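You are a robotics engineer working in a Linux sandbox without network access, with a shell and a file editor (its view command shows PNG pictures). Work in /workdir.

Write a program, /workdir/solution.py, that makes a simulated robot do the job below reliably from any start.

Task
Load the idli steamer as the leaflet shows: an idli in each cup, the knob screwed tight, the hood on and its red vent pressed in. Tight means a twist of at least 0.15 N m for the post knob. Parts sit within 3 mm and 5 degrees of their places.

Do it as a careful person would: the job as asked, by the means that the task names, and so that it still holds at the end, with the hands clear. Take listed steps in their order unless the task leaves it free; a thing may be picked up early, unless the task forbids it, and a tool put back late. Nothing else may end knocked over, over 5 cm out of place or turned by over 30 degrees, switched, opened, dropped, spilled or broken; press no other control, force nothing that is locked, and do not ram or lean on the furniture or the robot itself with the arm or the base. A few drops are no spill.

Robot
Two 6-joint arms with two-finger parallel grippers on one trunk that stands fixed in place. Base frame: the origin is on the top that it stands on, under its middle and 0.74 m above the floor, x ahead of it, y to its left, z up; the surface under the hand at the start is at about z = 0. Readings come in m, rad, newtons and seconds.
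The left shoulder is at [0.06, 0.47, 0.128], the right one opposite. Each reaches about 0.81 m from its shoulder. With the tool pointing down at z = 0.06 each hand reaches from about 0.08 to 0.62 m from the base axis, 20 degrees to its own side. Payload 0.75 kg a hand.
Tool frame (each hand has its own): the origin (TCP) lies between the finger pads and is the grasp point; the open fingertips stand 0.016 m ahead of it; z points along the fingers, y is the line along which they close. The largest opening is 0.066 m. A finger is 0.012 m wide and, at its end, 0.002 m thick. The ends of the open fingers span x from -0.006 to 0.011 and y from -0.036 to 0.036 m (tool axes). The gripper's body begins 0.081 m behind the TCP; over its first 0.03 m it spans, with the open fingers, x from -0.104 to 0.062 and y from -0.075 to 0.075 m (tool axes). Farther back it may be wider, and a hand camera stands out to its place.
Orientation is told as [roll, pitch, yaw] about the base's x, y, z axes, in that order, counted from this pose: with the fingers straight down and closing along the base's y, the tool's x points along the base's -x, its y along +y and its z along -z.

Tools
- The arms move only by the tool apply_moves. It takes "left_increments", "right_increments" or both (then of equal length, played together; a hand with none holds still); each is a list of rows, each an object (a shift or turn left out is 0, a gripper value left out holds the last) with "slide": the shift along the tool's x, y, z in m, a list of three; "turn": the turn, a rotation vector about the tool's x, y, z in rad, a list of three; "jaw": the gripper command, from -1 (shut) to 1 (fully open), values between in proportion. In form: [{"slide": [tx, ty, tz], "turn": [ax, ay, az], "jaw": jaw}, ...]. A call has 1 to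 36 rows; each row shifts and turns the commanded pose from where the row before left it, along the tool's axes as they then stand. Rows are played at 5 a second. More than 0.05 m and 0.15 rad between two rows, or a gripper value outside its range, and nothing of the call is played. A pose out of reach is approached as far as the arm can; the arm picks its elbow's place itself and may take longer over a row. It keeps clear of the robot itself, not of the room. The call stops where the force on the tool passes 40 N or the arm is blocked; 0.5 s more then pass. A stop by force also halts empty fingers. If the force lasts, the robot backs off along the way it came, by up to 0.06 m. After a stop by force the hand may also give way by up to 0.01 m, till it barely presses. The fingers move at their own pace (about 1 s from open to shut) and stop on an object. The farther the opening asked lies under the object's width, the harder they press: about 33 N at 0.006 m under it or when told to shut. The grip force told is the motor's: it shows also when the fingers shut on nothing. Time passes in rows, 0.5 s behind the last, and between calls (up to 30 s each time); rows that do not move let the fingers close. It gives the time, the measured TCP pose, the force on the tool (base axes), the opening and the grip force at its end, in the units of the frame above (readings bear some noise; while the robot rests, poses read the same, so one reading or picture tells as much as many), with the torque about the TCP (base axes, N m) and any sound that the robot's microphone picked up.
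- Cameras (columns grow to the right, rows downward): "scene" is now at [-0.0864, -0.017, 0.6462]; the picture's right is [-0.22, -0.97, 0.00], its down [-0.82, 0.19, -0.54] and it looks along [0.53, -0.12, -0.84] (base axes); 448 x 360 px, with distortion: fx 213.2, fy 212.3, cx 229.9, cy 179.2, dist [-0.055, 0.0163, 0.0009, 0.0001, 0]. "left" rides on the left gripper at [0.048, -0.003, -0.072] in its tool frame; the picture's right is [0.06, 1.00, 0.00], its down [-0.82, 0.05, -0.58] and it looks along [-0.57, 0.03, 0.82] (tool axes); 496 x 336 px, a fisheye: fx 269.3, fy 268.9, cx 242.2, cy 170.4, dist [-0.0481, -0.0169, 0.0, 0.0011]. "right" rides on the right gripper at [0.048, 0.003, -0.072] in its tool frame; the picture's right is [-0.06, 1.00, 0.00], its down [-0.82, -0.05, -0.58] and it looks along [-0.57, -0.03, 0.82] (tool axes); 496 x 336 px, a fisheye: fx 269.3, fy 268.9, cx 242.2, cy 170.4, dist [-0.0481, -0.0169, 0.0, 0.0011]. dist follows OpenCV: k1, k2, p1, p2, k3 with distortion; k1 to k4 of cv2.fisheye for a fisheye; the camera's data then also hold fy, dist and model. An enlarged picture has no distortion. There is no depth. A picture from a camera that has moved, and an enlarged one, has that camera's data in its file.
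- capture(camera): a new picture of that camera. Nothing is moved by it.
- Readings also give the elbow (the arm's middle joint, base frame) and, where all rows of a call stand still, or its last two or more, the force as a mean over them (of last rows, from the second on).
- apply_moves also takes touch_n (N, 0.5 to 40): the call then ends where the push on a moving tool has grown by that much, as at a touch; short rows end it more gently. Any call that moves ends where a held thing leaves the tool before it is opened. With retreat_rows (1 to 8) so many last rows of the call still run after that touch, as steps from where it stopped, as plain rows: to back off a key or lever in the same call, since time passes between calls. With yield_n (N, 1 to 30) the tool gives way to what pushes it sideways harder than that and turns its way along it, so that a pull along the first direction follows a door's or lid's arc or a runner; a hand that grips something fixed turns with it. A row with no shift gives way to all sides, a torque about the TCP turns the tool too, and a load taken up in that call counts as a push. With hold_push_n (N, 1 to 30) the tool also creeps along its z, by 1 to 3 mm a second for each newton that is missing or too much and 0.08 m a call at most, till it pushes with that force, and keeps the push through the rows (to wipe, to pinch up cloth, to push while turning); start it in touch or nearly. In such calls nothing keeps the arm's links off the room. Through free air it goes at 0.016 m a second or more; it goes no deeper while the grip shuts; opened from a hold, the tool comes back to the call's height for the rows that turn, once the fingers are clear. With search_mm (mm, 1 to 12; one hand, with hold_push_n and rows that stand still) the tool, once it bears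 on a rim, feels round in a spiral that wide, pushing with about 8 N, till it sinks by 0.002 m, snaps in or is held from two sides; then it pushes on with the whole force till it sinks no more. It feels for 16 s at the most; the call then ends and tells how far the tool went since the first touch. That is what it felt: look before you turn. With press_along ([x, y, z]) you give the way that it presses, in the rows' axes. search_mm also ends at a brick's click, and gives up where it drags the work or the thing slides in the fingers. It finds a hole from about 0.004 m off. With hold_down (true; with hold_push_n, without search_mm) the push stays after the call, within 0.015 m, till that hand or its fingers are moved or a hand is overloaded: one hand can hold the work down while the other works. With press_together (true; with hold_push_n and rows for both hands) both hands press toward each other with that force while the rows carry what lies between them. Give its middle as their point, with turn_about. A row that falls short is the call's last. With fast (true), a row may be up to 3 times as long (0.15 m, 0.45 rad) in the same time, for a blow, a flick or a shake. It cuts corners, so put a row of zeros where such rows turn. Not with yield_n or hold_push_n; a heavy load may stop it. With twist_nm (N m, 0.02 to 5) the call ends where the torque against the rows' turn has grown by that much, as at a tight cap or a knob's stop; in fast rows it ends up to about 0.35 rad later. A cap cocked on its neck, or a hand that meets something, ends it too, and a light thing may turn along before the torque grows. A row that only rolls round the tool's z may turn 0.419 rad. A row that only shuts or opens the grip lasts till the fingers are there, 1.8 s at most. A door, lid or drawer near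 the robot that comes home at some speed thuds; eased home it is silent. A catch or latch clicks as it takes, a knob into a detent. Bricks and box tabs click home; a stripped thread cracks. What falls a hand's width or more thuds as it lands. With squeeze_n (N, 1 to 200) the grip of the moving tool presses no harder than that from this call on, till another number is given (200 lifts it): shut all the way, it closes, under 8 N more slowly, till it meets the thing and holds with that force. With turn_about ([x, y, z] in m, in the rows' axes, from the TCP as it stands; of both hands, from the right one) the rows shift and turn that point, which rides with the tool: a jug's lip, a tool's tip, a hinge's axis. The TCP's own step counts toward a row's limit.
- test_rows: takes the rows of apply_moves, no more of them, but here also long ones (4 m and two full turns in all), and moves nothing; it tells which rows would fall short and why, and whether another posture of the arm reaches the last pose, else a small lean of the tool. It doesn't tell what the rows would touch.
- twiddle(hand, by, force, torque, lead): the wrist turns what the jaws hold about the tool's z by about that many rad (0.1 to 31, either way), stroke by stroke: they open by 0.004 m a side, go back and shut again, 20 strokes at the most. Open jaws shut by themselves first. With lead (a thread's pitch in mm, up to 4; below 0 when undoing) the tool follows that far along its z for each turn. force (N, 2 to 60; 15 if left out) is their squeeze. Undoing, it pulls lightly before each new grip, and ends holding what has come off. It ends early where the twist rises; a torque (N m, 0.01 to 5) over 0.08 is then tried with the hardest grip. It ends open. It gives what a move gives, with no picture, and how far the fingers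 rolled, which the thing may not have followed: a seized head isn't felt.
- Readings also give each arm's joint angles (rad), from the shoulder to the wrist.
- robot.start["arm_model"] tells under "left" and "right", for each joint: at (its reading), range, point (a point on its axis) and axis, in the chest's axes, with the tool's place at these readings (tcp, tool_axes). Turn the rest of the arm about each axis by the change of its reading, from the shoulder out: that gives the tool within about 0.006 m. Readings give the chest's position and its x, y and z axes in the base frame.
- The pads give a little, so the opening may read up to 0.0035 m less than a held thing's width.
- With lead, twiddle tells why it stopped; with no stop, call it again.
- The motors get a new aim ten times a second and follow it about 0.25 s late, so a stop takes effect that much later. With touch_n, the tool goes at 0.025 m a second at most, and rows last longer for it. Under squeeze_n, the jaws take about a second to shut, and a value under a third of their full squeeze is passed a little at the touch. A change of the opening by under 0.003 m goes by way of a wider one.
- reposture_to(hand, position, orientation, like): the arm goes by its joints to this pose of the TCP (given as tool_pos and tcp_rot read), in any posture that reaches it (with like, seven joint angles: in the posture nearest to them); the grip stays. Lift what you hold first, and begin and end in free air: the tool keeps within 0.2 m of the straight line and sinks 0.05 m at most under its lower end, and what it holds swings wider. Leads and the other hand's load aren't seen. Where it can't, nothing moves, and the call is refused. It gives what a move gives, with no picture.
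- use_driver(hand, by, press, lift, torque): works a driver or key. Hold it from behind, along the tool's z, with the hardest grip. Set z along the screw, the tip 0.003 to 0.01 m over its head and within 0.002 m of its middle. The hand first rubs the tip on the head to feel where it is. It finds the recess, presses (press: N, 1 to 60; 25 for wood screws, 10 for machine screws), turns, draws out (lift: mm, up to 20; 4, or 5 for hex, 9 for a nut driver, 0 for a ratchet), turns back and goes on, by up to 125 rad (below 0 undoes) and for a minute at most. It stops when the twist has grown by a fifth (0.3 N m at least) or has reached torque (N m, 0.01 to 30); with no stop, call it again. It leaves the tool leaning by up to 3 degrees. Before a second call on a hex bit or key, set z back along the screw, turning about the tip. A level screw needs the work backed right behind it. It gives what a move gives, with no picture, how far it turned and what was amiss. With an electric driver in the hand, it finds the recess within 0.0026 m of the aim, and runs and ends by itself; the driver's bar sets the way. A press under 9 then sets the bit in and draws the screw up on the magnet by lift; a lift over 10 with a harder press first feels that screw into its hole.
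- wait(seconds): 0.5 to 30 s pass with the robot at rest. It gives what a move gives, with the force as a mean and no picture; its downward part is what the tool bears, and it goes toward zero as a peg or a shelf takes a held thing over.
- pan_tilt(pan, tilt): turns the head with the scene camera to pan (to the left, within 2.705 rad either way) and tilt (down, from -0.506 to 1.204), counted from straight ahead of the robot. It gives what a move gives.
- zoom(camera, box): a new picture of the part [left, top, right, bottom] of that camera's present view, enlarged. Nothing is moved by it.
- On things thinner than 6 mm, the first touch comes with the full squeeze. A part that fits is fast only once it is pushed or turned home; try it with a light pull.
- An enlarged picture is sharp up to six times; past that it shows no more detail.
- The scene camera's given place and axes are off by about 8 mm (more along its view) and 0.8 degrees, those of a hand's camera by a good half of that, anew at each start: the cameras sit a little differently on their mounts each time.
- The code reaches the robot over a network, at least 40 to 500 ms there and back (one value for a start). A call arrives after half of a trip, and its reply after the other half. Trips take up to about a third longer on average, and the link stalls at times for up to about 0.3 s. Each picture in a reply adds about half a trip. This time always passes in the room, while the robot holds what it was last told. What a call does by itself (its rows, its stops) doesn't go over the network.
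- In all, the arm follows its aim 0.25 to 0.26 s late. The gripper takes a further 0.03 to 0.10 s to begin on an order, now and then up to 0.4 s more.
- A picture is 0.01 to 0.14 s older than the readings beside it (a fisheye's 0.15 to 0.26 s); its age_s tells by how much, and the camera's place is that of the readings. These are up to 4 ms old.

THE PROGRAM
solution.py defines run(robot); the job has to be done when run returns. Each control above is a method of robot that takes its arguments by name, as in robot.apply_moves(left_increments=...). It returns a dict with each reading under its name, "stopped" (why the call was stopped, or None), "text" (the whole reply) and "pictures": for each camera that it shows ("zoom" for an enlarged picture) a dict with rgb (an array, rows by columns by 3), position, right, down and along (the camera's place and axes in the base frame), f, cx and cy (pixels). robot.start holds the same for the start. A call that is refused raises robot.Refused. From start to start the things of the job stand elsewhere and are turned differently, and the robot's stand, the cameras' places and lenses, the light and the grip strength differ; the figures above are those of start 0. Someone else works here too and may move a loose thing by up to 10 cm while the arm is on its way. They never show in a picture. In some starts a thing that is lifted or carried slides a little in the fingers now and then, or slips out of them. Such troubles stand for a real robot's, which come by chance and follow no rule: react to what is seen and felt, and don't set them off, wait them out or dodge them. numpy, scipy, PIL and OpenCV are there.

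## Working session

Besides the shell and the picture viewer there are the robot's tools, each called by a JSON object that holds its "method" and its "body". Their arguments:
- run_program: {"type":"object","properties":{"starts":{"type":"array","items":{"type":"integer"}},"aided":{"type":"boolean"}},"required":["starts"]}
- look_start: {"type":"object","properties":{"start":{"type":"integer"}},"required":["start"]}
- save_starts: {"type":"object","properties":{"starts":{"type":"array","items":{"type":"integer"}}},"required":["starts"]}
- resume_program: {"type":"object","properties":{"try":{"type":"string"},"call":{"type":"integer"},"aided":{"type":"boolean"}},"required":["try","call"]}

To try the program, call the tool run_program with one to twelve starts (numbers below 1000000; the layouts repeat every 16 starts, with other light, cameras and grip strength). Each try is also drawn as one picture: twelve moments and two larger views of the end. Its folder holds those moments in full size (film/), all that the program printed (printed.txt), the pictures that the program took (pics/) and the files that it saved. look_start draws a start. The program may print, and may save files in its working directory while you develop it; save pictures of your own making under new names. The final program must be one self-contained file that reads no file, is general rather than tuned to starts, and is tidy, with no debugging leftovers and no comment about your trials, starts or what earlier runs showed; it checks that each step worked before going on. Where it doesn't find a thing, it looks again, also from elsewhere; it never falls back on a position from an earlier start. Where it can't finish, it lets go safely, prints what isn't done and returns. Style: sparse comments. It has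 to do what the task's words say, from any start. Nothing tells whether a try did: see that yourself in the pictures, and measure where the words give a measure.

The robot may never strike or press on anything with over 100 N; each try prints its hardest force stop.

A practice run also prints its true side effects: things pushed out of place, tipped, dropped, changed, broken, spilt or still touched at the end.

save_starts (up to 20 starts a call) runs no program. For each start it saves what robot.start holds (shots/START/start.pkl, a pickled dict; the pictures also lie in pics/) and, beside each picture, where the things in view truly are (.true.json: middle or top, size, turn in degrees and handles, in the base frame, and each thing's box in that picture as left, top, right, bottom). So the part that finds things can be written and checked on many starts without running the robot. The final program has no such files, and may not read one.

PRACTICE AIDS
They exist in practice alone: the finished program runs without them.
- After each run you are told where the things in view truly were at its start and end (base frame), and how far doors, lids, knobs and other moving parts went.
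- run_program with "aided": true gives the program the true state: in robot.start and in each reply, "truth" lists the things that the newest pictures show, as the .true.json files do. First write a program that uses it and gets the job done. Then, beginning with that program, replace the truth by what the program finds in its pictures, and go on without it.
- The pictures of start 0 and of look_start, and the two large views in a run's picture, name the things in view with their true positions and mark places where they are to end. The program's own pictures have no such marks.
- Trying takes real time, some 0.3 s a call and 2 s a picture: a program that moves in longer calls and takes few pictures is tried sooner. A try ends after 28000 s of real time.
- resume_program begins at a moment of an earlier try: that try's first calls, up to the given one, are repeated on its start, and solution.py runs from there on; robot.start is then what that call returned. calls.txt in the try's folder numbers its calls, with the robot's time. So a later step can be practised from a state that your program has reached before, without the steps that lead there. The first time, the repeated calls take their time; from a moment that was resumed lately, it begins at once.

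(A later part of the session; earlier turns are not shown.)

View /workdir/tmp/m0.png

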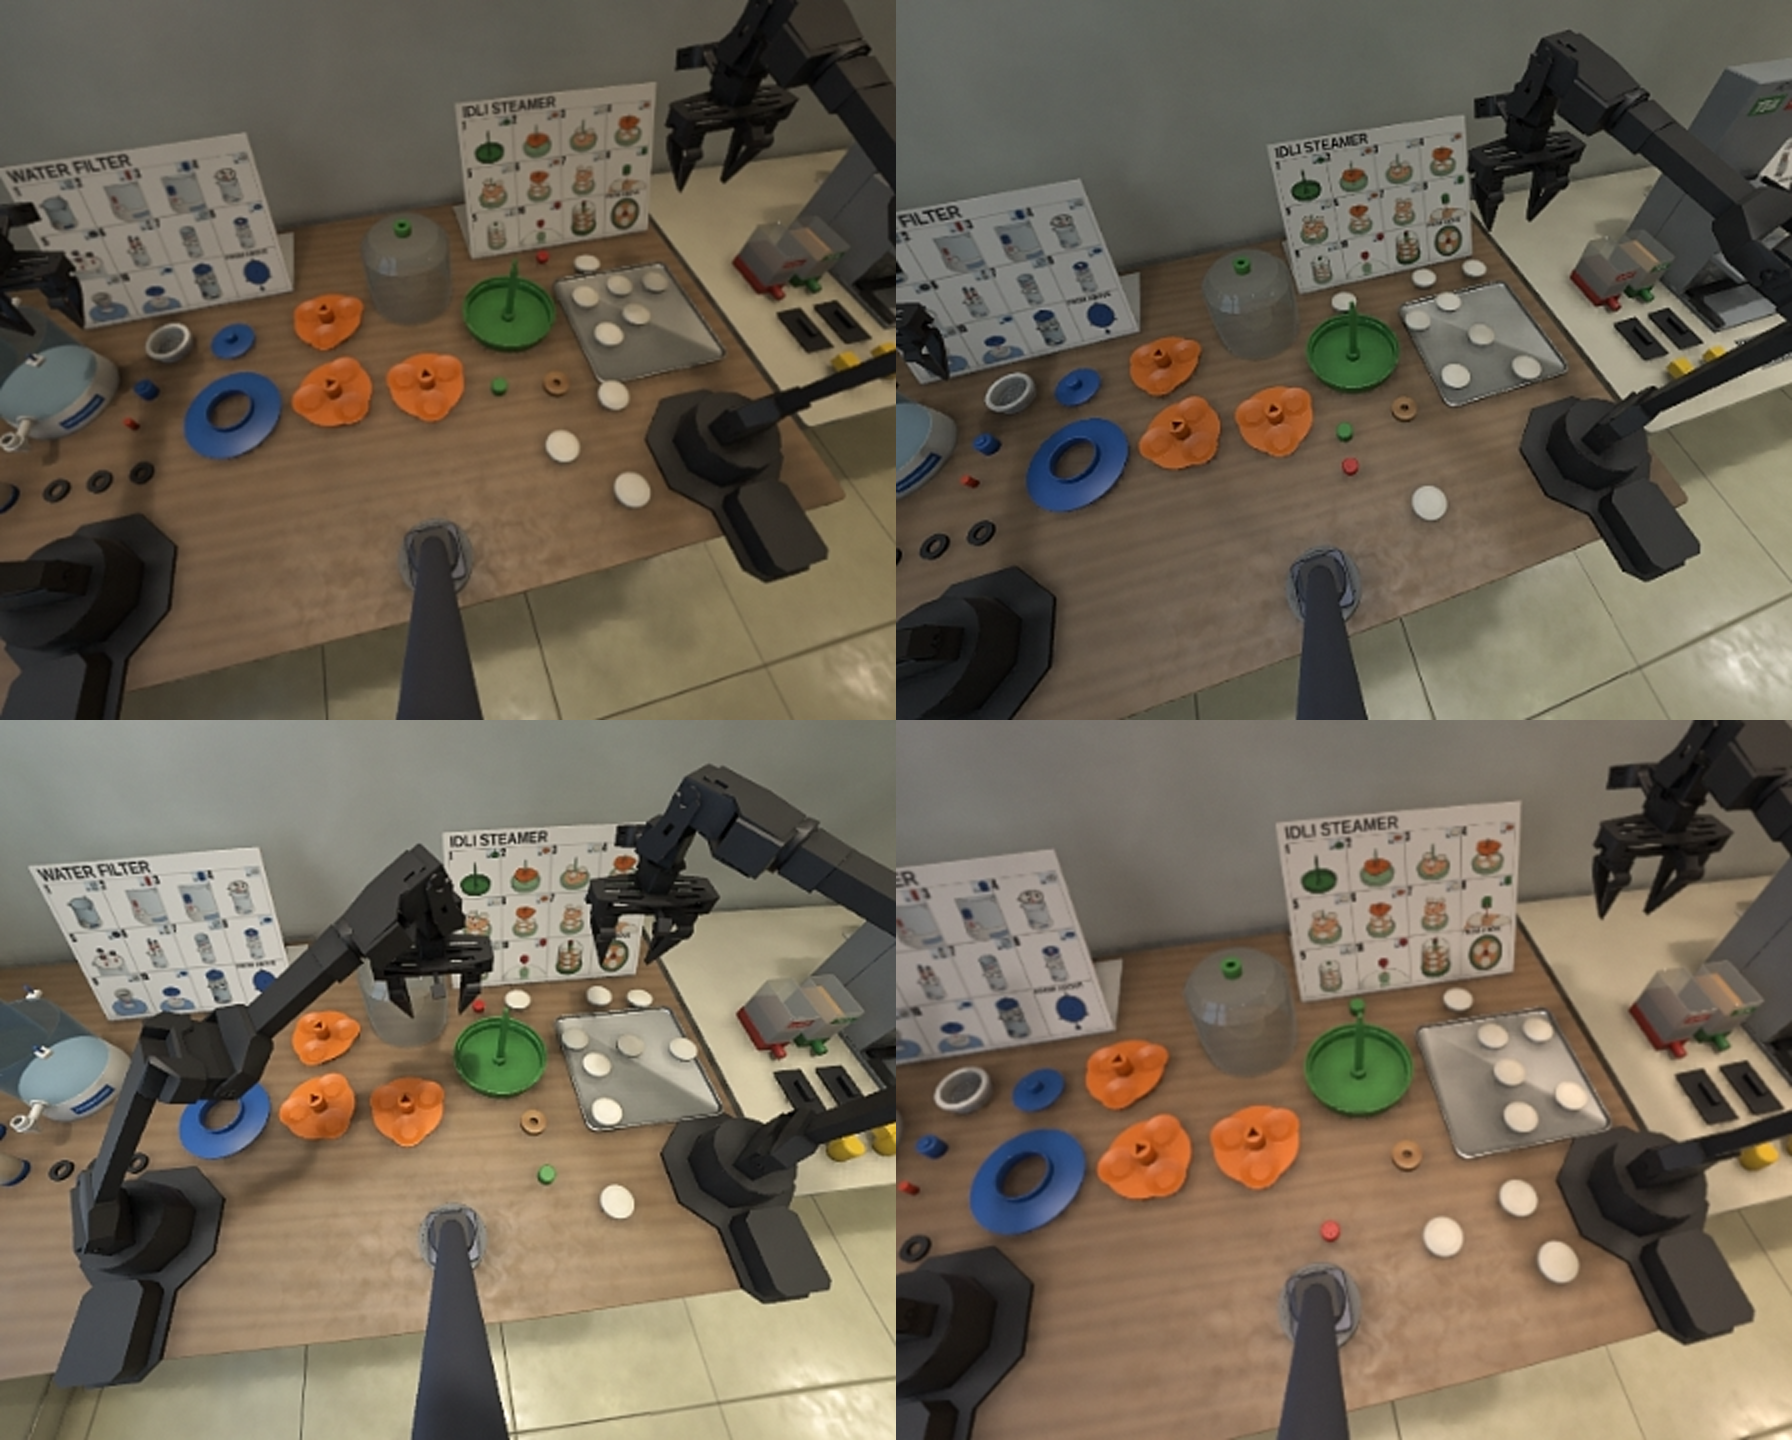

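View /workdir/tmp/m1.png

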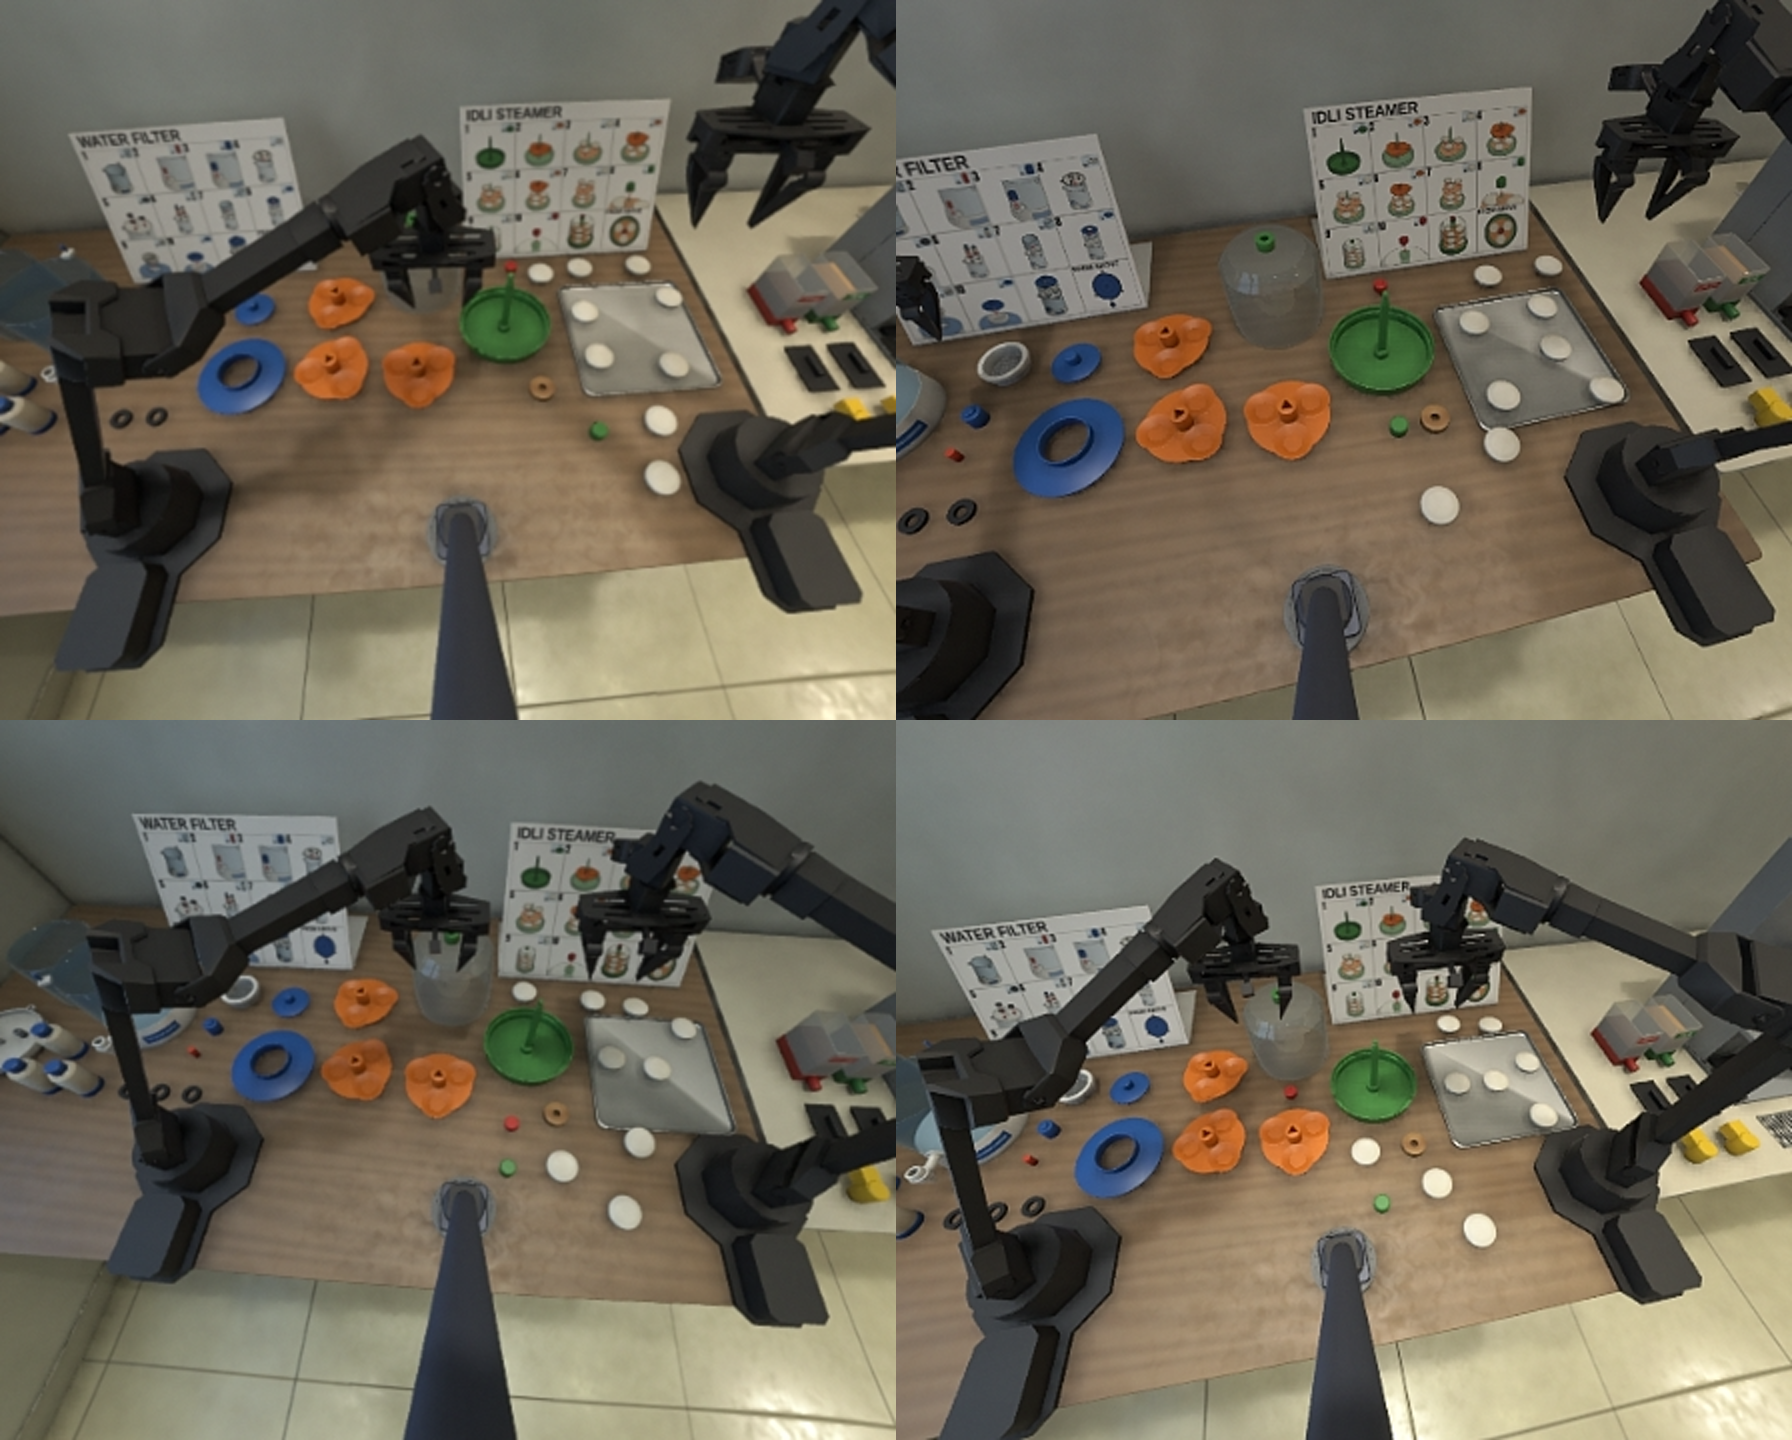

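```bash
cd /workdir && python3 -c "
import json,pickle
for s in range(16):
    d=pickle.load(open(f'shots/{s}/start.pkl','rb'))
    th={}
    for c in ['scene','left','right']:
        for t in json.load(open(f'shots/{s}/pics/000_{c}.true.json'))['things']:
            th[(t['name'],tuple(t['centre']))]=t
    print('==',s,d['left_tool_pos'],d['right_tool_pos'],d['head pan, tilt'], round(d['pictures']['scene']['f']), round(d['pictures']['right']['f']))
    for n in ['steamer dish','idli mould','steamer hood','post knob','steam vent','idli']:
        print('  ',n,' '.join('(%.3f,%.3f,%.3f y%d t%d)'%(*t['centre'],t['yaw'],t['tilt']) if n!='idli' else '(%.2f,%.2f t%d)'%(*t['centre'][:2],t['tilt']) for k,t in th.items() if k[0]==n))
"
cat > solution.py <<'E'
import numpy as np
from PIL import Image
def run(robot):
    def z(name, box, cam='scene'):
        r = robot.zoom(camera=cam, box=box)
        Image.fromarray(r['pictures']['zoom']['rgb']).save(name + '.png')
        print(name, {k: v for k, v in r['pictures']['zoom'].items() if k != 'rgb'}, r['pictures']['zoom']['rgb'].shape)
    z('leaf', [222, 38, 334, 132])
    z('leaf_tl', [226, 50, 282, 95])
    z('leaf_tr', [274, 44, 332, 90])
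    z('leaf_bl', [228, 86, 284, 132])
    z('leaf_br', [274, 82, 330, 128])
    z('dish', [218, 122, 292, 182])
    z('mould', [176, 164, 250, 224])
    z('hood', [166, 102, 240, 166])
    z('knob', [230, 170, 304, 230])
    print(robot.start['truth'])
    print([m for m in dir(robot) if not m.startswith('_')])
E
```

```text
== 0 [0.3953, 0.4698, 0.2032] [0.343, -0.4572, 0.317] [-0.227, 0.997] 213 269
   steamer dish (0.400,-0.222,0.079 y-95 t0)
   idli mould (0.279,-0.040,0.021 y-90 t0) (0.300,0.117,0.021 y-55 t0) (0.469,0.123,0.021 y-97 t0)
   steamer hood (0.510,-0.050,0.088 y-90 t0)
   post knob (0.249,-0.161,0.011 y43 t0)
   steam vent (0.534,-0.340,0.012 y-64 t0)
   idli (0.31,-0.39 t0) (0.18,-0.35 t9) (0.50,-0.43 t8) (0.12,-0.23 t0) (0.34,-0.47 t0) (0.41,-0.54 t0) (0.41,-0.39 t0) (0.42,-0.47 t0) (0.03,-0.31 t0)
== 1 [0.3951, 0.4698, 0.2033] [0.336, -0.3864, 0.3042] [-0.321, 0.948] 211 269
   steamer dish (0.375,-0.160,0.079 y-90 t0)
   idli mould (0.279,0.010,0.021 y-90 t0) (0.300,0.167,0.021 y-55 t0) (0.463,0.194,0.021 y-100 t0)
   steamer hood (0.510,0.000,0.088 y-90 t0)
   post knob (0.221,-0.097,0.011 y-2 t0)
   steam vent (0.157,-0.087,0.012 y61 t0)
   idli (0.52,-0.50 t0) (0.24,-0.46 t0) (0.07,-0.18 t0) (0.51,-0.18 t0) (0.26,-0.32 t0) (0.44,-0.39 t0) (0.34,-0.42 t0) (0.53,-0.38 t0) (0.41,-0.31 t2)
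== 2 [0.2882, -0.0053, 0.2163] [0.311, -0.2794, 0.2688] [-0.087, 1.03] 195 269
   steamer dish (0.322,-0.121,0.079 y-91 t0)
   idli mould (0.229,0.060,0.021 y-90 t0) (0.250,0.217,0.021 y-55 t0) (0.415,0.227,0.021 y-110 t0)
   steamer hood (0.460,0.050,0.088 y-90 t0)
   post knob (0.086,-0.162,0.011 y-101 t0)
   steam vent (0.455,-0.098,0.012 y-118 t0)
   idli (0.18,-0.29 t0) (0.47,-0.18 t0) (0.30,-0.48 t3) (0.28,-0.30 t0) (0.03,-0.27 t0) (0.35,-0.28 t0) (0.44,-0.45 t8) (0.32,-0.38 t0) (0.46,-0.36 t0)
== 3 [0.3966, 0.4695, 0.2894] [0.3456, -0.4686, 0.2951] [-0.201, 0.988] 237 269
   steamer dish (0.345,-0.120,0.079 y-91 t0)
   idli mould (0.242,0.058,0.021 y-89 t0) (0.250,0.217,0.021 y-55 t0) (0.418,0.264,0.021 y-97 t0)
   steamer hood (0.460,0.050,0.088 y-90 t0)
   post knob (0.484,-0.147,0.011 y-91 t0)
   steam vent (0.092,-0.028,0.012 y-61 t0)
   idli (0.21,-0.35 t0) (0.37,-0.45 t0) (0.06,-0.18 t0) (0.09,-0.30 t0) (0.29,-0.36 t0) (0.23,-0.45 t0) (-0.01,-0.32 t0) (0.37,-0.36 t0) (0.47,-0.33 t0)
== 4 [0.2879, 0.0196, 0.2166] [0.2691, -0.3206, 0.3494] [-0.061, 1.028] 193 269
   steamer dish (0.375,-0.110,0.079 y-90 t0)
   idli mould (0.279,0.060,0.021 y-90 t0) (0.300,0.217,0.021 y-55 t0) (0.465,0.227,0.021 y-110 t0)
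   steamer hood (0.510,0.050,0.088 y-90 t0)
   post knob (0.144,-0.240,0.011 y142 t0)
   steam vent (0.529,-0.145,0.012 y-178 t0)
   idli (0.06,-0.32 t0) (0.26,-0.41 t0) (0.15,-0.35 t0) (0.51,-0.21 t0) (0.29,-0.28 t0) (0.39,-0.28 t0) (0.52,-0.43 t0) (0.52,-0.30 t0) (0.42,-0.46 t0)
== 5 [0.3956, 0.4697, 0.2035] [0.3172, -0.4509, 0.3041] [-0.208, 0.935] 236 269
   steamer dish (0.375,-0.160,0.079 y-90 t0)
   idli mould (0.279,0.010,0.021 y-90 t0) (0.300,0.167,0.021 y-55 t0) (0.467,0.193,0.021 y-97 t0)
   steamer hood (0.510,0.000,0.088 y-90 t0)
   post knob (0.230,-0.152,0.011 y-37 t0)
   steam vent (0.522,-0.194,0.012 y-12 t0)
   idli (0.24,-0.33 t0) (0.22,-0.50 t4) (0.10,-0.17 t0) (0.40,-0.34 t0) (0.17,-0.29 t8) (0.32,-0.45 t0) (0.51,-0.41 t0) (0.41,-0.47 t0) (0.51,-0.54 t0)
== 6 [0.3448, 0.0737, 0.2169] [0.297, -0.1909, 0.2613] [0.054, 1.075] 184 269
   steamer dish (0.325,-0.110,0.079 y-90 t0)
   idli mould (0.229,0.060,0.021 y-90 t0) (0.250,0.217,0.021 y-55 t0) (0.420,0.244,0.021 y-102 t0)
   steamer hood (0.460,0.050,0.088 y-90 t0)
   post knob (0.076,-0.071,0.011 y-108 t0)
   steam vent (0.155,-0.077,0.012 y-151 t0)
   idli (0.31,-0.28 t0) (0.08,-0.16 t0) (0.01,-0.26 t0) (0.46,-0.26 t0) (0.29,-0.36 t0) (0.39,-0.44 t1) (0.45,-0.35 t8) (0.14,-0.30 t9) (0.47,-0.11 t0)
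== 7 [0.3447, 0.0724, 0.2409] [0.2948, -0.1946, 0.2642] [-0.18, 0.946] 183 269
   steamer dish (0.325,-0.110,0.079 y-90 t0)
   idli mould (0.229,0.060,0.021 y-90 t0) (0.250,0.217,0.021 y-55 t0) (0.415,0.227,0.021 y-110 t0)
   steamer hood (0.460,0.050,0.088 y-90 t0)
   post knob (0.083,-0.078,0.011 y-36 t0)
   steam vent (0.336,0.060,0.012 y33 t0)
   idli (0.33,-0.45 t0) (0.18,-0.07 t0) (0.01,-0.23 t0) (0.47,-0.32 t0) (0.29,-0.36 t0) (0.19,-0.43 t0) (0.10,-0.18 t0) (0.45,-0.42 t8) (0.30,-0.28 t0)
== 8 [0.3961, 0.4698, 0.2578] [0.3036, -0.4672, 0.2623] [-0.286, 0.867] 210 269
   steamer dish (0.375,-0.160,0.079 y-90 t0)
   idli mould (0.279,0.010,0.021 y-90 t0) (0.232,0.167,0.021 y-35 t0) (0.465,0.223,0.021 y-91 t0)
   steamer hood (0.510,0.000,0.088 y-90 t0)
   post knob (0.225,-0.126,0.011 y1 t0)
   steam vent (0.157,-0.378,0.012 y-115 t0)
   idli (0.26,-0.34 t0) (0.24,-0.47 t0) (0.52,-0.37 t0) (0.34,-0.51 t0) (0.51,-0.52 t0) (0.42,-0.34 t0) (0.51,-0.17 t0) (0.15,-0.24 t0) (0.52,-0.27 t0)
== 9 [0.3962, 0.4696, 0.2753] [0.3472, -0.3384, 0.2814] [-0.145, 0.974] 251 269
   steamer dish (0.325,-0.110,0.079 y-90 t0)
   idli mould (0.229,0.060,0.021 y-90 t0) (0.250,0.217,0.021 y-55 t0) (0.415,0.227,0.021 y-110 t0)
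   steamer hood (0.460,0.050,0.088 y-90 t0)
   post knob (0.076,0.025,0.011 y-163 t0)
   steam vent (0.465,-0.225,0.012 y-29 t0)
   idli (0.39,-0.27 t2) (0.29,-0.25 t0) (0.20,-0.44 t0) (0.09,-0.31 t0) (0.29,-0.35 t0) (0.11,-0.15 t0) (0.32,-0.42 t0) (0.37,-0.35 t0) (0.47,-0.43 t0)
== 10 [0.3969, 0.4694, 0.2919] [0.3384, -0.3975, 0.2966] [-0.248, 0.993] 227 269
   steamer dish (0.375,-0.160,0.079 y-90 t0)
   idli mould (0.193,-0.029,0.021 y-85 t0) (0.254,0.178,0.021 y-78 t0) (0.439,0.167,0.021 y-95 t0)
   steamer hood (0.510,0.000,0.088 y-90 t0)
   post knob (0.520,-0.157,0.011 y-175 t0)
   steam vent (0.019,-0.296,0.012 y154 t0)
   idli (0.25,-0.36 t0) (0.25,-0.44 t0) (0.24,-0.53 t0) (0.52,-0.29 t0) (0.33,-0.44 t0) (0.51,-0.39 t0) (0.15,-0.18 t0) (0.34,-0.52 t0) (0.51,-0.51 t0)
== 11 [0.3958, 0.4695, 0.2433] [0.3401, -0.3819, 0.2492] [-0.031, 1.016] 207 269
   steamer dish (0.325,-0.110,0.079 y-90 t0)
   idli mould (0.229,0.060,0.021 y-90 t0) (0.250,0.217,0.021 y-55 t0) (0.423,0.237,0.021 y-82 t0)
   steamer hood (0.460,0.050,0.088 y-90 t0)
   post knob (0.164,-0.048,0.011 y5 t0)
   steam vent (0.093,-0.233,0.012 y23 t0)
   idli (0.19,-0.26 t3) (0.08,-0.07 t0) (0.01,-0.29 t0) (0.46,-0.49 t0) (0.21,-0.34 t0) (0.10,-0.32 t0) (0.29,-0.36 t0) (0.47,-0.26 t0) (0.27,-0.45 t0)
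== 12 [0.2882, -0.0087, 0.2189] [0.2769, -0.3133, 0.32] [-0.117, 0.99] 249 269
   steamer dish (0.311,-0.123,0.079 y-90 t0)
   idli mould (0.209,0.056,0.021 y-92 t0) (0.250,0.217,0.021 y-55 t0) (0.415,0.227,0.021 y-110 t0)
   steamer hood (0.460,0.050,0.088 y-90 t0)
   post knob (0.084,-0.230,0.011 y159 t0)
   steam vent (0.083,-0.314,0.012 y2 t0)
   idli (0.03,-0.13 t0) (0.21,-0.38 t0) (0.24,-0.46 t0) (0.15,-0.08 t0) (0.21,-0.28 t0) (0.44,-0.45 t8) (0.30,-0.28 t2) (0.45,-0.20 t0) (0.33,-0.46 t0)
== 13 [0.2883, -0.0024, 0.2161] [0.335, -0.3192, 0.2932] [-0.185, 0.956] 198 269
   steamer dish (0.375,-0.160,0.079 y-90 t0)
   idli mould (0.279,0.010,0.021 y-90 t0) (0.300,0.167,0.021 y-55 t0) (0.469,0.195,0.021 y-101 t0)
   steamer hood (0.510,0.000,0.088 y-90 t0)
   post knob (0.149,-0.137,0.011 y160 t0)
   steam vent (0.160,0.051,0.012 y-144 t0)
   idli (0.18,-0.31 t8) (0.31,-0.33 t3) (0.51,-0.54 t0) (0.52,-0.34 t0) (0.27,-0.45 t0) (0.34,-0.51 t0) (0.51,-0.19 t0) (0.50,-0.43 t0) (0.39,-0.43 t0)
== 14 [0.2886, 0.0057, 0.2165] [0.3576, -0.4587, 0.2714] [-0.208, 0.916] 234 269
   steamer dish (0.325,-0.110,0.079 y-90 t0)
   idli mould (0.229,0.060,0.021 y-90 t0) (0.250,0.217,0.021 y-55 t0) (0.427,0.227,0.021 y-97 t0)
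   steamer hood (0.460,0.050,0.088 y-90 t0)
   post knob (0.086,-0.078,0.011 y77 t0)
   steam vent (0.191,-0.078,0.012 y-13 t0)
   idli (0.20,-0.47 t1) (0.12,-0.35 t0) (0.09,-0.19 t0) (0.23,-0.26 t1) (0.45,-0.48 t0) (0.46,-0.16 t0) (0.34,-0.35 t0) (0.31,-0.47 t0) (0.47,-0.30 t0)
== 15 [0.3952, 0.4696, 0.2029] [0.3555, -0.4291, 0.3115] [-0.169, 1.051] 216 269
   steamer dish (0.325,-0.110,0.079 y-90 t0)
   idli mould (0.229,0.060,0.021 y-90 t0) (0.250,0.217,0.021 y-55 t0) (0.415,0.227,0.021 y-110 t0)
   steamer hood (0.460,0.050,0.088 y-90 t0)
   post knob (0.122,-0.014,0.011 y-124 t0)
   steam vent (0.141,-0.110,0.012 y-149 t0)
   idli (0.27,-0.27 t0) (0.23,-0.40 t0) (0.32,-0.37 t0) (0.07,-0.18 t0) (0.46,-0.25 t0) (0.45,-0.36 t0) (0.29,-0.47 t2) (0.08,-0.30 t0) (0.37,-0.44 t0)
```

{"method": "run_program", "body": {"starts": [0], "aided": true}}

```text
start 0: the program ran to its end; ended at 3 s after 9 calls; force stops 0; side effects: none; picture: runs/003_start0/film.png
truly, at the start (base frame, m): steamer dish middle [0.4, -0.222, 0.079], turned -95.0 degrees; idli mould middle [0.279, -0.04, 0.021], turned -90.0 degrees; idli middle [0.307, -0.391, 0.015], turned -17.0 degrees; idli middle [0.185, -0.346, 0.013], turned -63.0 degrees; idli middle [0.496, -0.427, 0.013], turned 153.0 degrees; idli mould middle [0.3, 0.117, 0.021], turned -55.0 degrees; idli middle [0.119, -0.229, 0.011], turned -82.0 degrees; idli middle [0.34, -0.465, 0.015], turned -90.0 degrees; idli middle [0.41, -0.541, 0.015], turned 166.0 degrees; idli mould middle [0.469, 0.123, 0.021], turned -97.0 degrees; idli middle [0.405, -0.385, 0.015], turned 92.0 degrees; idli middle [0.418, -0.465, 0.015], turned -90.0 degrees; idli middle [0.028, -0.307, 0.011], turned -42.0 degrees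; steamer hood middle [0.51, -0.05, 0.088], turned -90.0 degrees; post knob middle [0.249, -0.161, 0.011], turned 43.0 degrees; steam vent middle [0.534, -0.34, 0.012], turned -64.0 degrees
truly, at the end (base frame, m): steamer dish middle [0.4, -0.222, 0.079], turned -95.0 degrees; idli mould middle [0.279, -0.04, 0.021], turned -90.0 degrees; idli middle [0.307, -0.391, 0.015], turned -17.0 degrees; idli middle [0.185, -0.346, 0.013], turned -63.0 degrees; idli middle [0.496, -0.427, 0.013], turned 153.0 degrees; idli mould middle [0.3, 0.117, 0.021], turned -55.0 degrees; idli middle [0.119, -0.229, 0.011], turned -82.0 degrees; idli middle [0.34, -0.465, 0.015], turned -90.0 degrees; idli middle [0.41, -0.541, 0.015], turned 166.0 degrees; idli mould middle [0.469, 0.123, 0.021], turned -97.0 degrees; idli middle [0.405, -0.385, 0.015], turned 92.0 degrees; idli middle [0.418, -0.465, 0.015], turned -90.0 degrees; idli middle [0.028, -0.307, 0.011], turned -42.0 degrees; steamer hood middle [0.51, -0.05, 0.088], turned -90.0 degrees; post knob middle [0.249, -0.161, 0.011], turned 43.0 degrees; steam vent middle [0.534, -0.34, 0.012], turned -64.0 degrees
)
knob {'position': array([-0.0864, -0.017 ,  0.6462]), 'right': array([-0.2251, -0.9743,  0.    ]), 'down': array([-0.8184,  0.1891, -0.5426]), 'along': array([ 0.5287, -0.1221, -0.84  ]), 'f': 1257.8, 'cx': 2.9, 'cy': 54.7, 'age_s': 0.015} (358, 448, 3)
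[{'name': 'steamer dish', 'centre': [0.4, -0.222, 0.079], 'size': [0.178, 0.178, 0.157], 'yaw': -95.0, 'tilt': 0, 'foot_top_z': [0.0, 0.157]}, {'name': 'idli mould', 'centre': [0.279, -0.04, 0.021], 'size': [0.138, 0.135, 0.042], 'yaw': -90.0, 'tilt': 0, 'foot_top_z': [0.0, 0.042]}, {'name': 'idli', 'centre': [0.307, -0.391, 0.015], 'size': [0.053, 0.053, 0.022], 'yaw': -17.0, 'tilt': 0, 'foot_top_z': [0.004, 0.027]}, {'name': 'idli', 'centre': [0.185, -0.346, 0.013], 'size': [0.053, 0.053, 0.022], 'yaw': -63.0, 'tilt': 9, 'foot_top_z': [-0.003, 0.03]}, {'name': 'idli', 'centre': [0.496, -0.427, 0.013], 'size': [0.053, 0.053, 0.022], 'yaw': 153.0, 'tilt': 8, 'foot_top_z': [-0.003, 0.029]}, {'name': 'idli mould', 'centre': [0.3, 0.117, 0.021], 'size': [0.138, 0.135, 0.042], 'yaw': -55.0, 'tilt': 0, 'foot_top_z': [0.0, 0.042]}, {'name': 'idli', 'centre': [0.119, -0.229, 0.011], 'size': [0.053, 0.053, 0.022], 'yaw': -82.0, 'tilt': 0, 'foot_top_z': [0.0, 0.023]}, {'name': 'idli', 'centre': [0.34, -0.465, 0.015], 'size': [0.053, 0.053, 0.022], 'yaw': -90.0, 'tilt': 0, 'foot_top_z': [0.004, 0.027]}, {'name': 'idli', 'centre': [0.41, -0.541, 0.015], 'size': [0.053, 0.053, 0.022], 'yaw': 166.0, 'tilt': 0, 'foot_top_z': [0.004, 0.027]}, {'name': 'idli mould', 'centre': [0.469, 0.123, 0.021], 'size': [0.138, 0.135, 0.042], 'yaw': -97.0, 'tilt': 0, 'foot_top_z': [0.0, 0.042]}, {'name': 'idli', 'centre': [0.405, -0.385, 0.015], 'size': [0.053, 0.053, 0.022], 'yaw': 92.0, 'tilt': 0, 'foot_top_z': [0.004, 0.027]}, {'name': 'idli', 'centre': [0.418, -0.465, 0.015], 'size': [0.053, 0.053, 0.022], 'yaw': -90.0, 'tilt': 0, 'foot_top_z': [0.004, 0.027]}, {'name': 'idli', 'centre': [0.028, -0.307, 0.011], 'size': [0.053, 0.053, 0.022], 'yaw': -42.0, 'tilt': 0, 'foot_top_z': [0.0, 0.023]}, {'name':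 'steamer hood', 'centre': [0.51, -0.05, 0.088], 'size': [0.169, 0.169, 0.176], 'yaw': -90.0, 'tilt': 0, 'foot_top_z': [0.0, 0.176]}, {'name': 'post knob', 'centre': [0.249, -0.161, 0.011], 'size': [0.029, 0.028, 0.022], 'yaw': 43.0, 'tilt': 0, 'foot_top_z': [0.0, 0.022]}, {'name': 'steam vent', 'centre': [0.534, -0.34, 0.012], 'size': [0.026, 0.026, 0.024], 'yaw': -64.0, 'tilt': 0, 'foot_top_z': [0.0, 0.024]}]
['Refused', 'start']
```

```bash
cd /workdir && ls -R runs/003_start0 | head -60; cat runs/003_start0/calls.txt; python3 -c "
import cv2,numpy as np
d='runs/003_start0/'
def R(n): return cv2.resize(cv2.imread(d+n+'.png'),(896,720),interpolation=cv2.INTER_CUBIC)
cv2.imwrite('tmp/a.png',np.vstack([np.hstack([R('leaf_tl'),R('leaf_tr')]),np.hstack([R('leaf_bl'),R('leaf_br')])]))
cv2.imwrite('tmp/b.png',np.vstack([np.hstack([R('dish'),R('mould')]),np.hstack([R('hood'),R('knob')])]))
"
```

```text
runs/003_start0:
calls.txt
dish.png
film
film.png
hood.png
knob.png
leaf.png
leaf_bl.png
leaf_br.png
leaf_tl.png
leaf_tr.png
mould.png
pics
printed.txt
solution.py

runs/003_start0/film:
00_0s.png
01_0s.png
02_0s.png
03_0s.png
04_0s.png
05_0s.png
06_3s.png
07_3s.png
08_3s.png
09_3s.png
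10_3s.png
11_3s.png

runs/003_start0/pics:
000_left.json
000_left.png
000_right.json
000_right.png
000_scene.json
000_scene.png
001_zoom.json
001_zoom.png
002_zoom.json
002_zoom.png
003_zoom.json
003_zoom.png
004_zoom.json
004_zoom.png
005_zoom.json
005_zoom.png
006_zoom.json
006_zoom.png
007_zoom.json
007_zoom.png
008_zoom.json
008_zoom.png
009_zoom.json
009_zoom.png
1 0.1 s zoom
2 0.4 s zoom
3 0.7 s zoom
4 1.0 s zoom
5 1.4 s zoom
6 1.7 s zoom
7 2.0 s zoom
8 2.3 s zoom
9 2.6 s zoom
```

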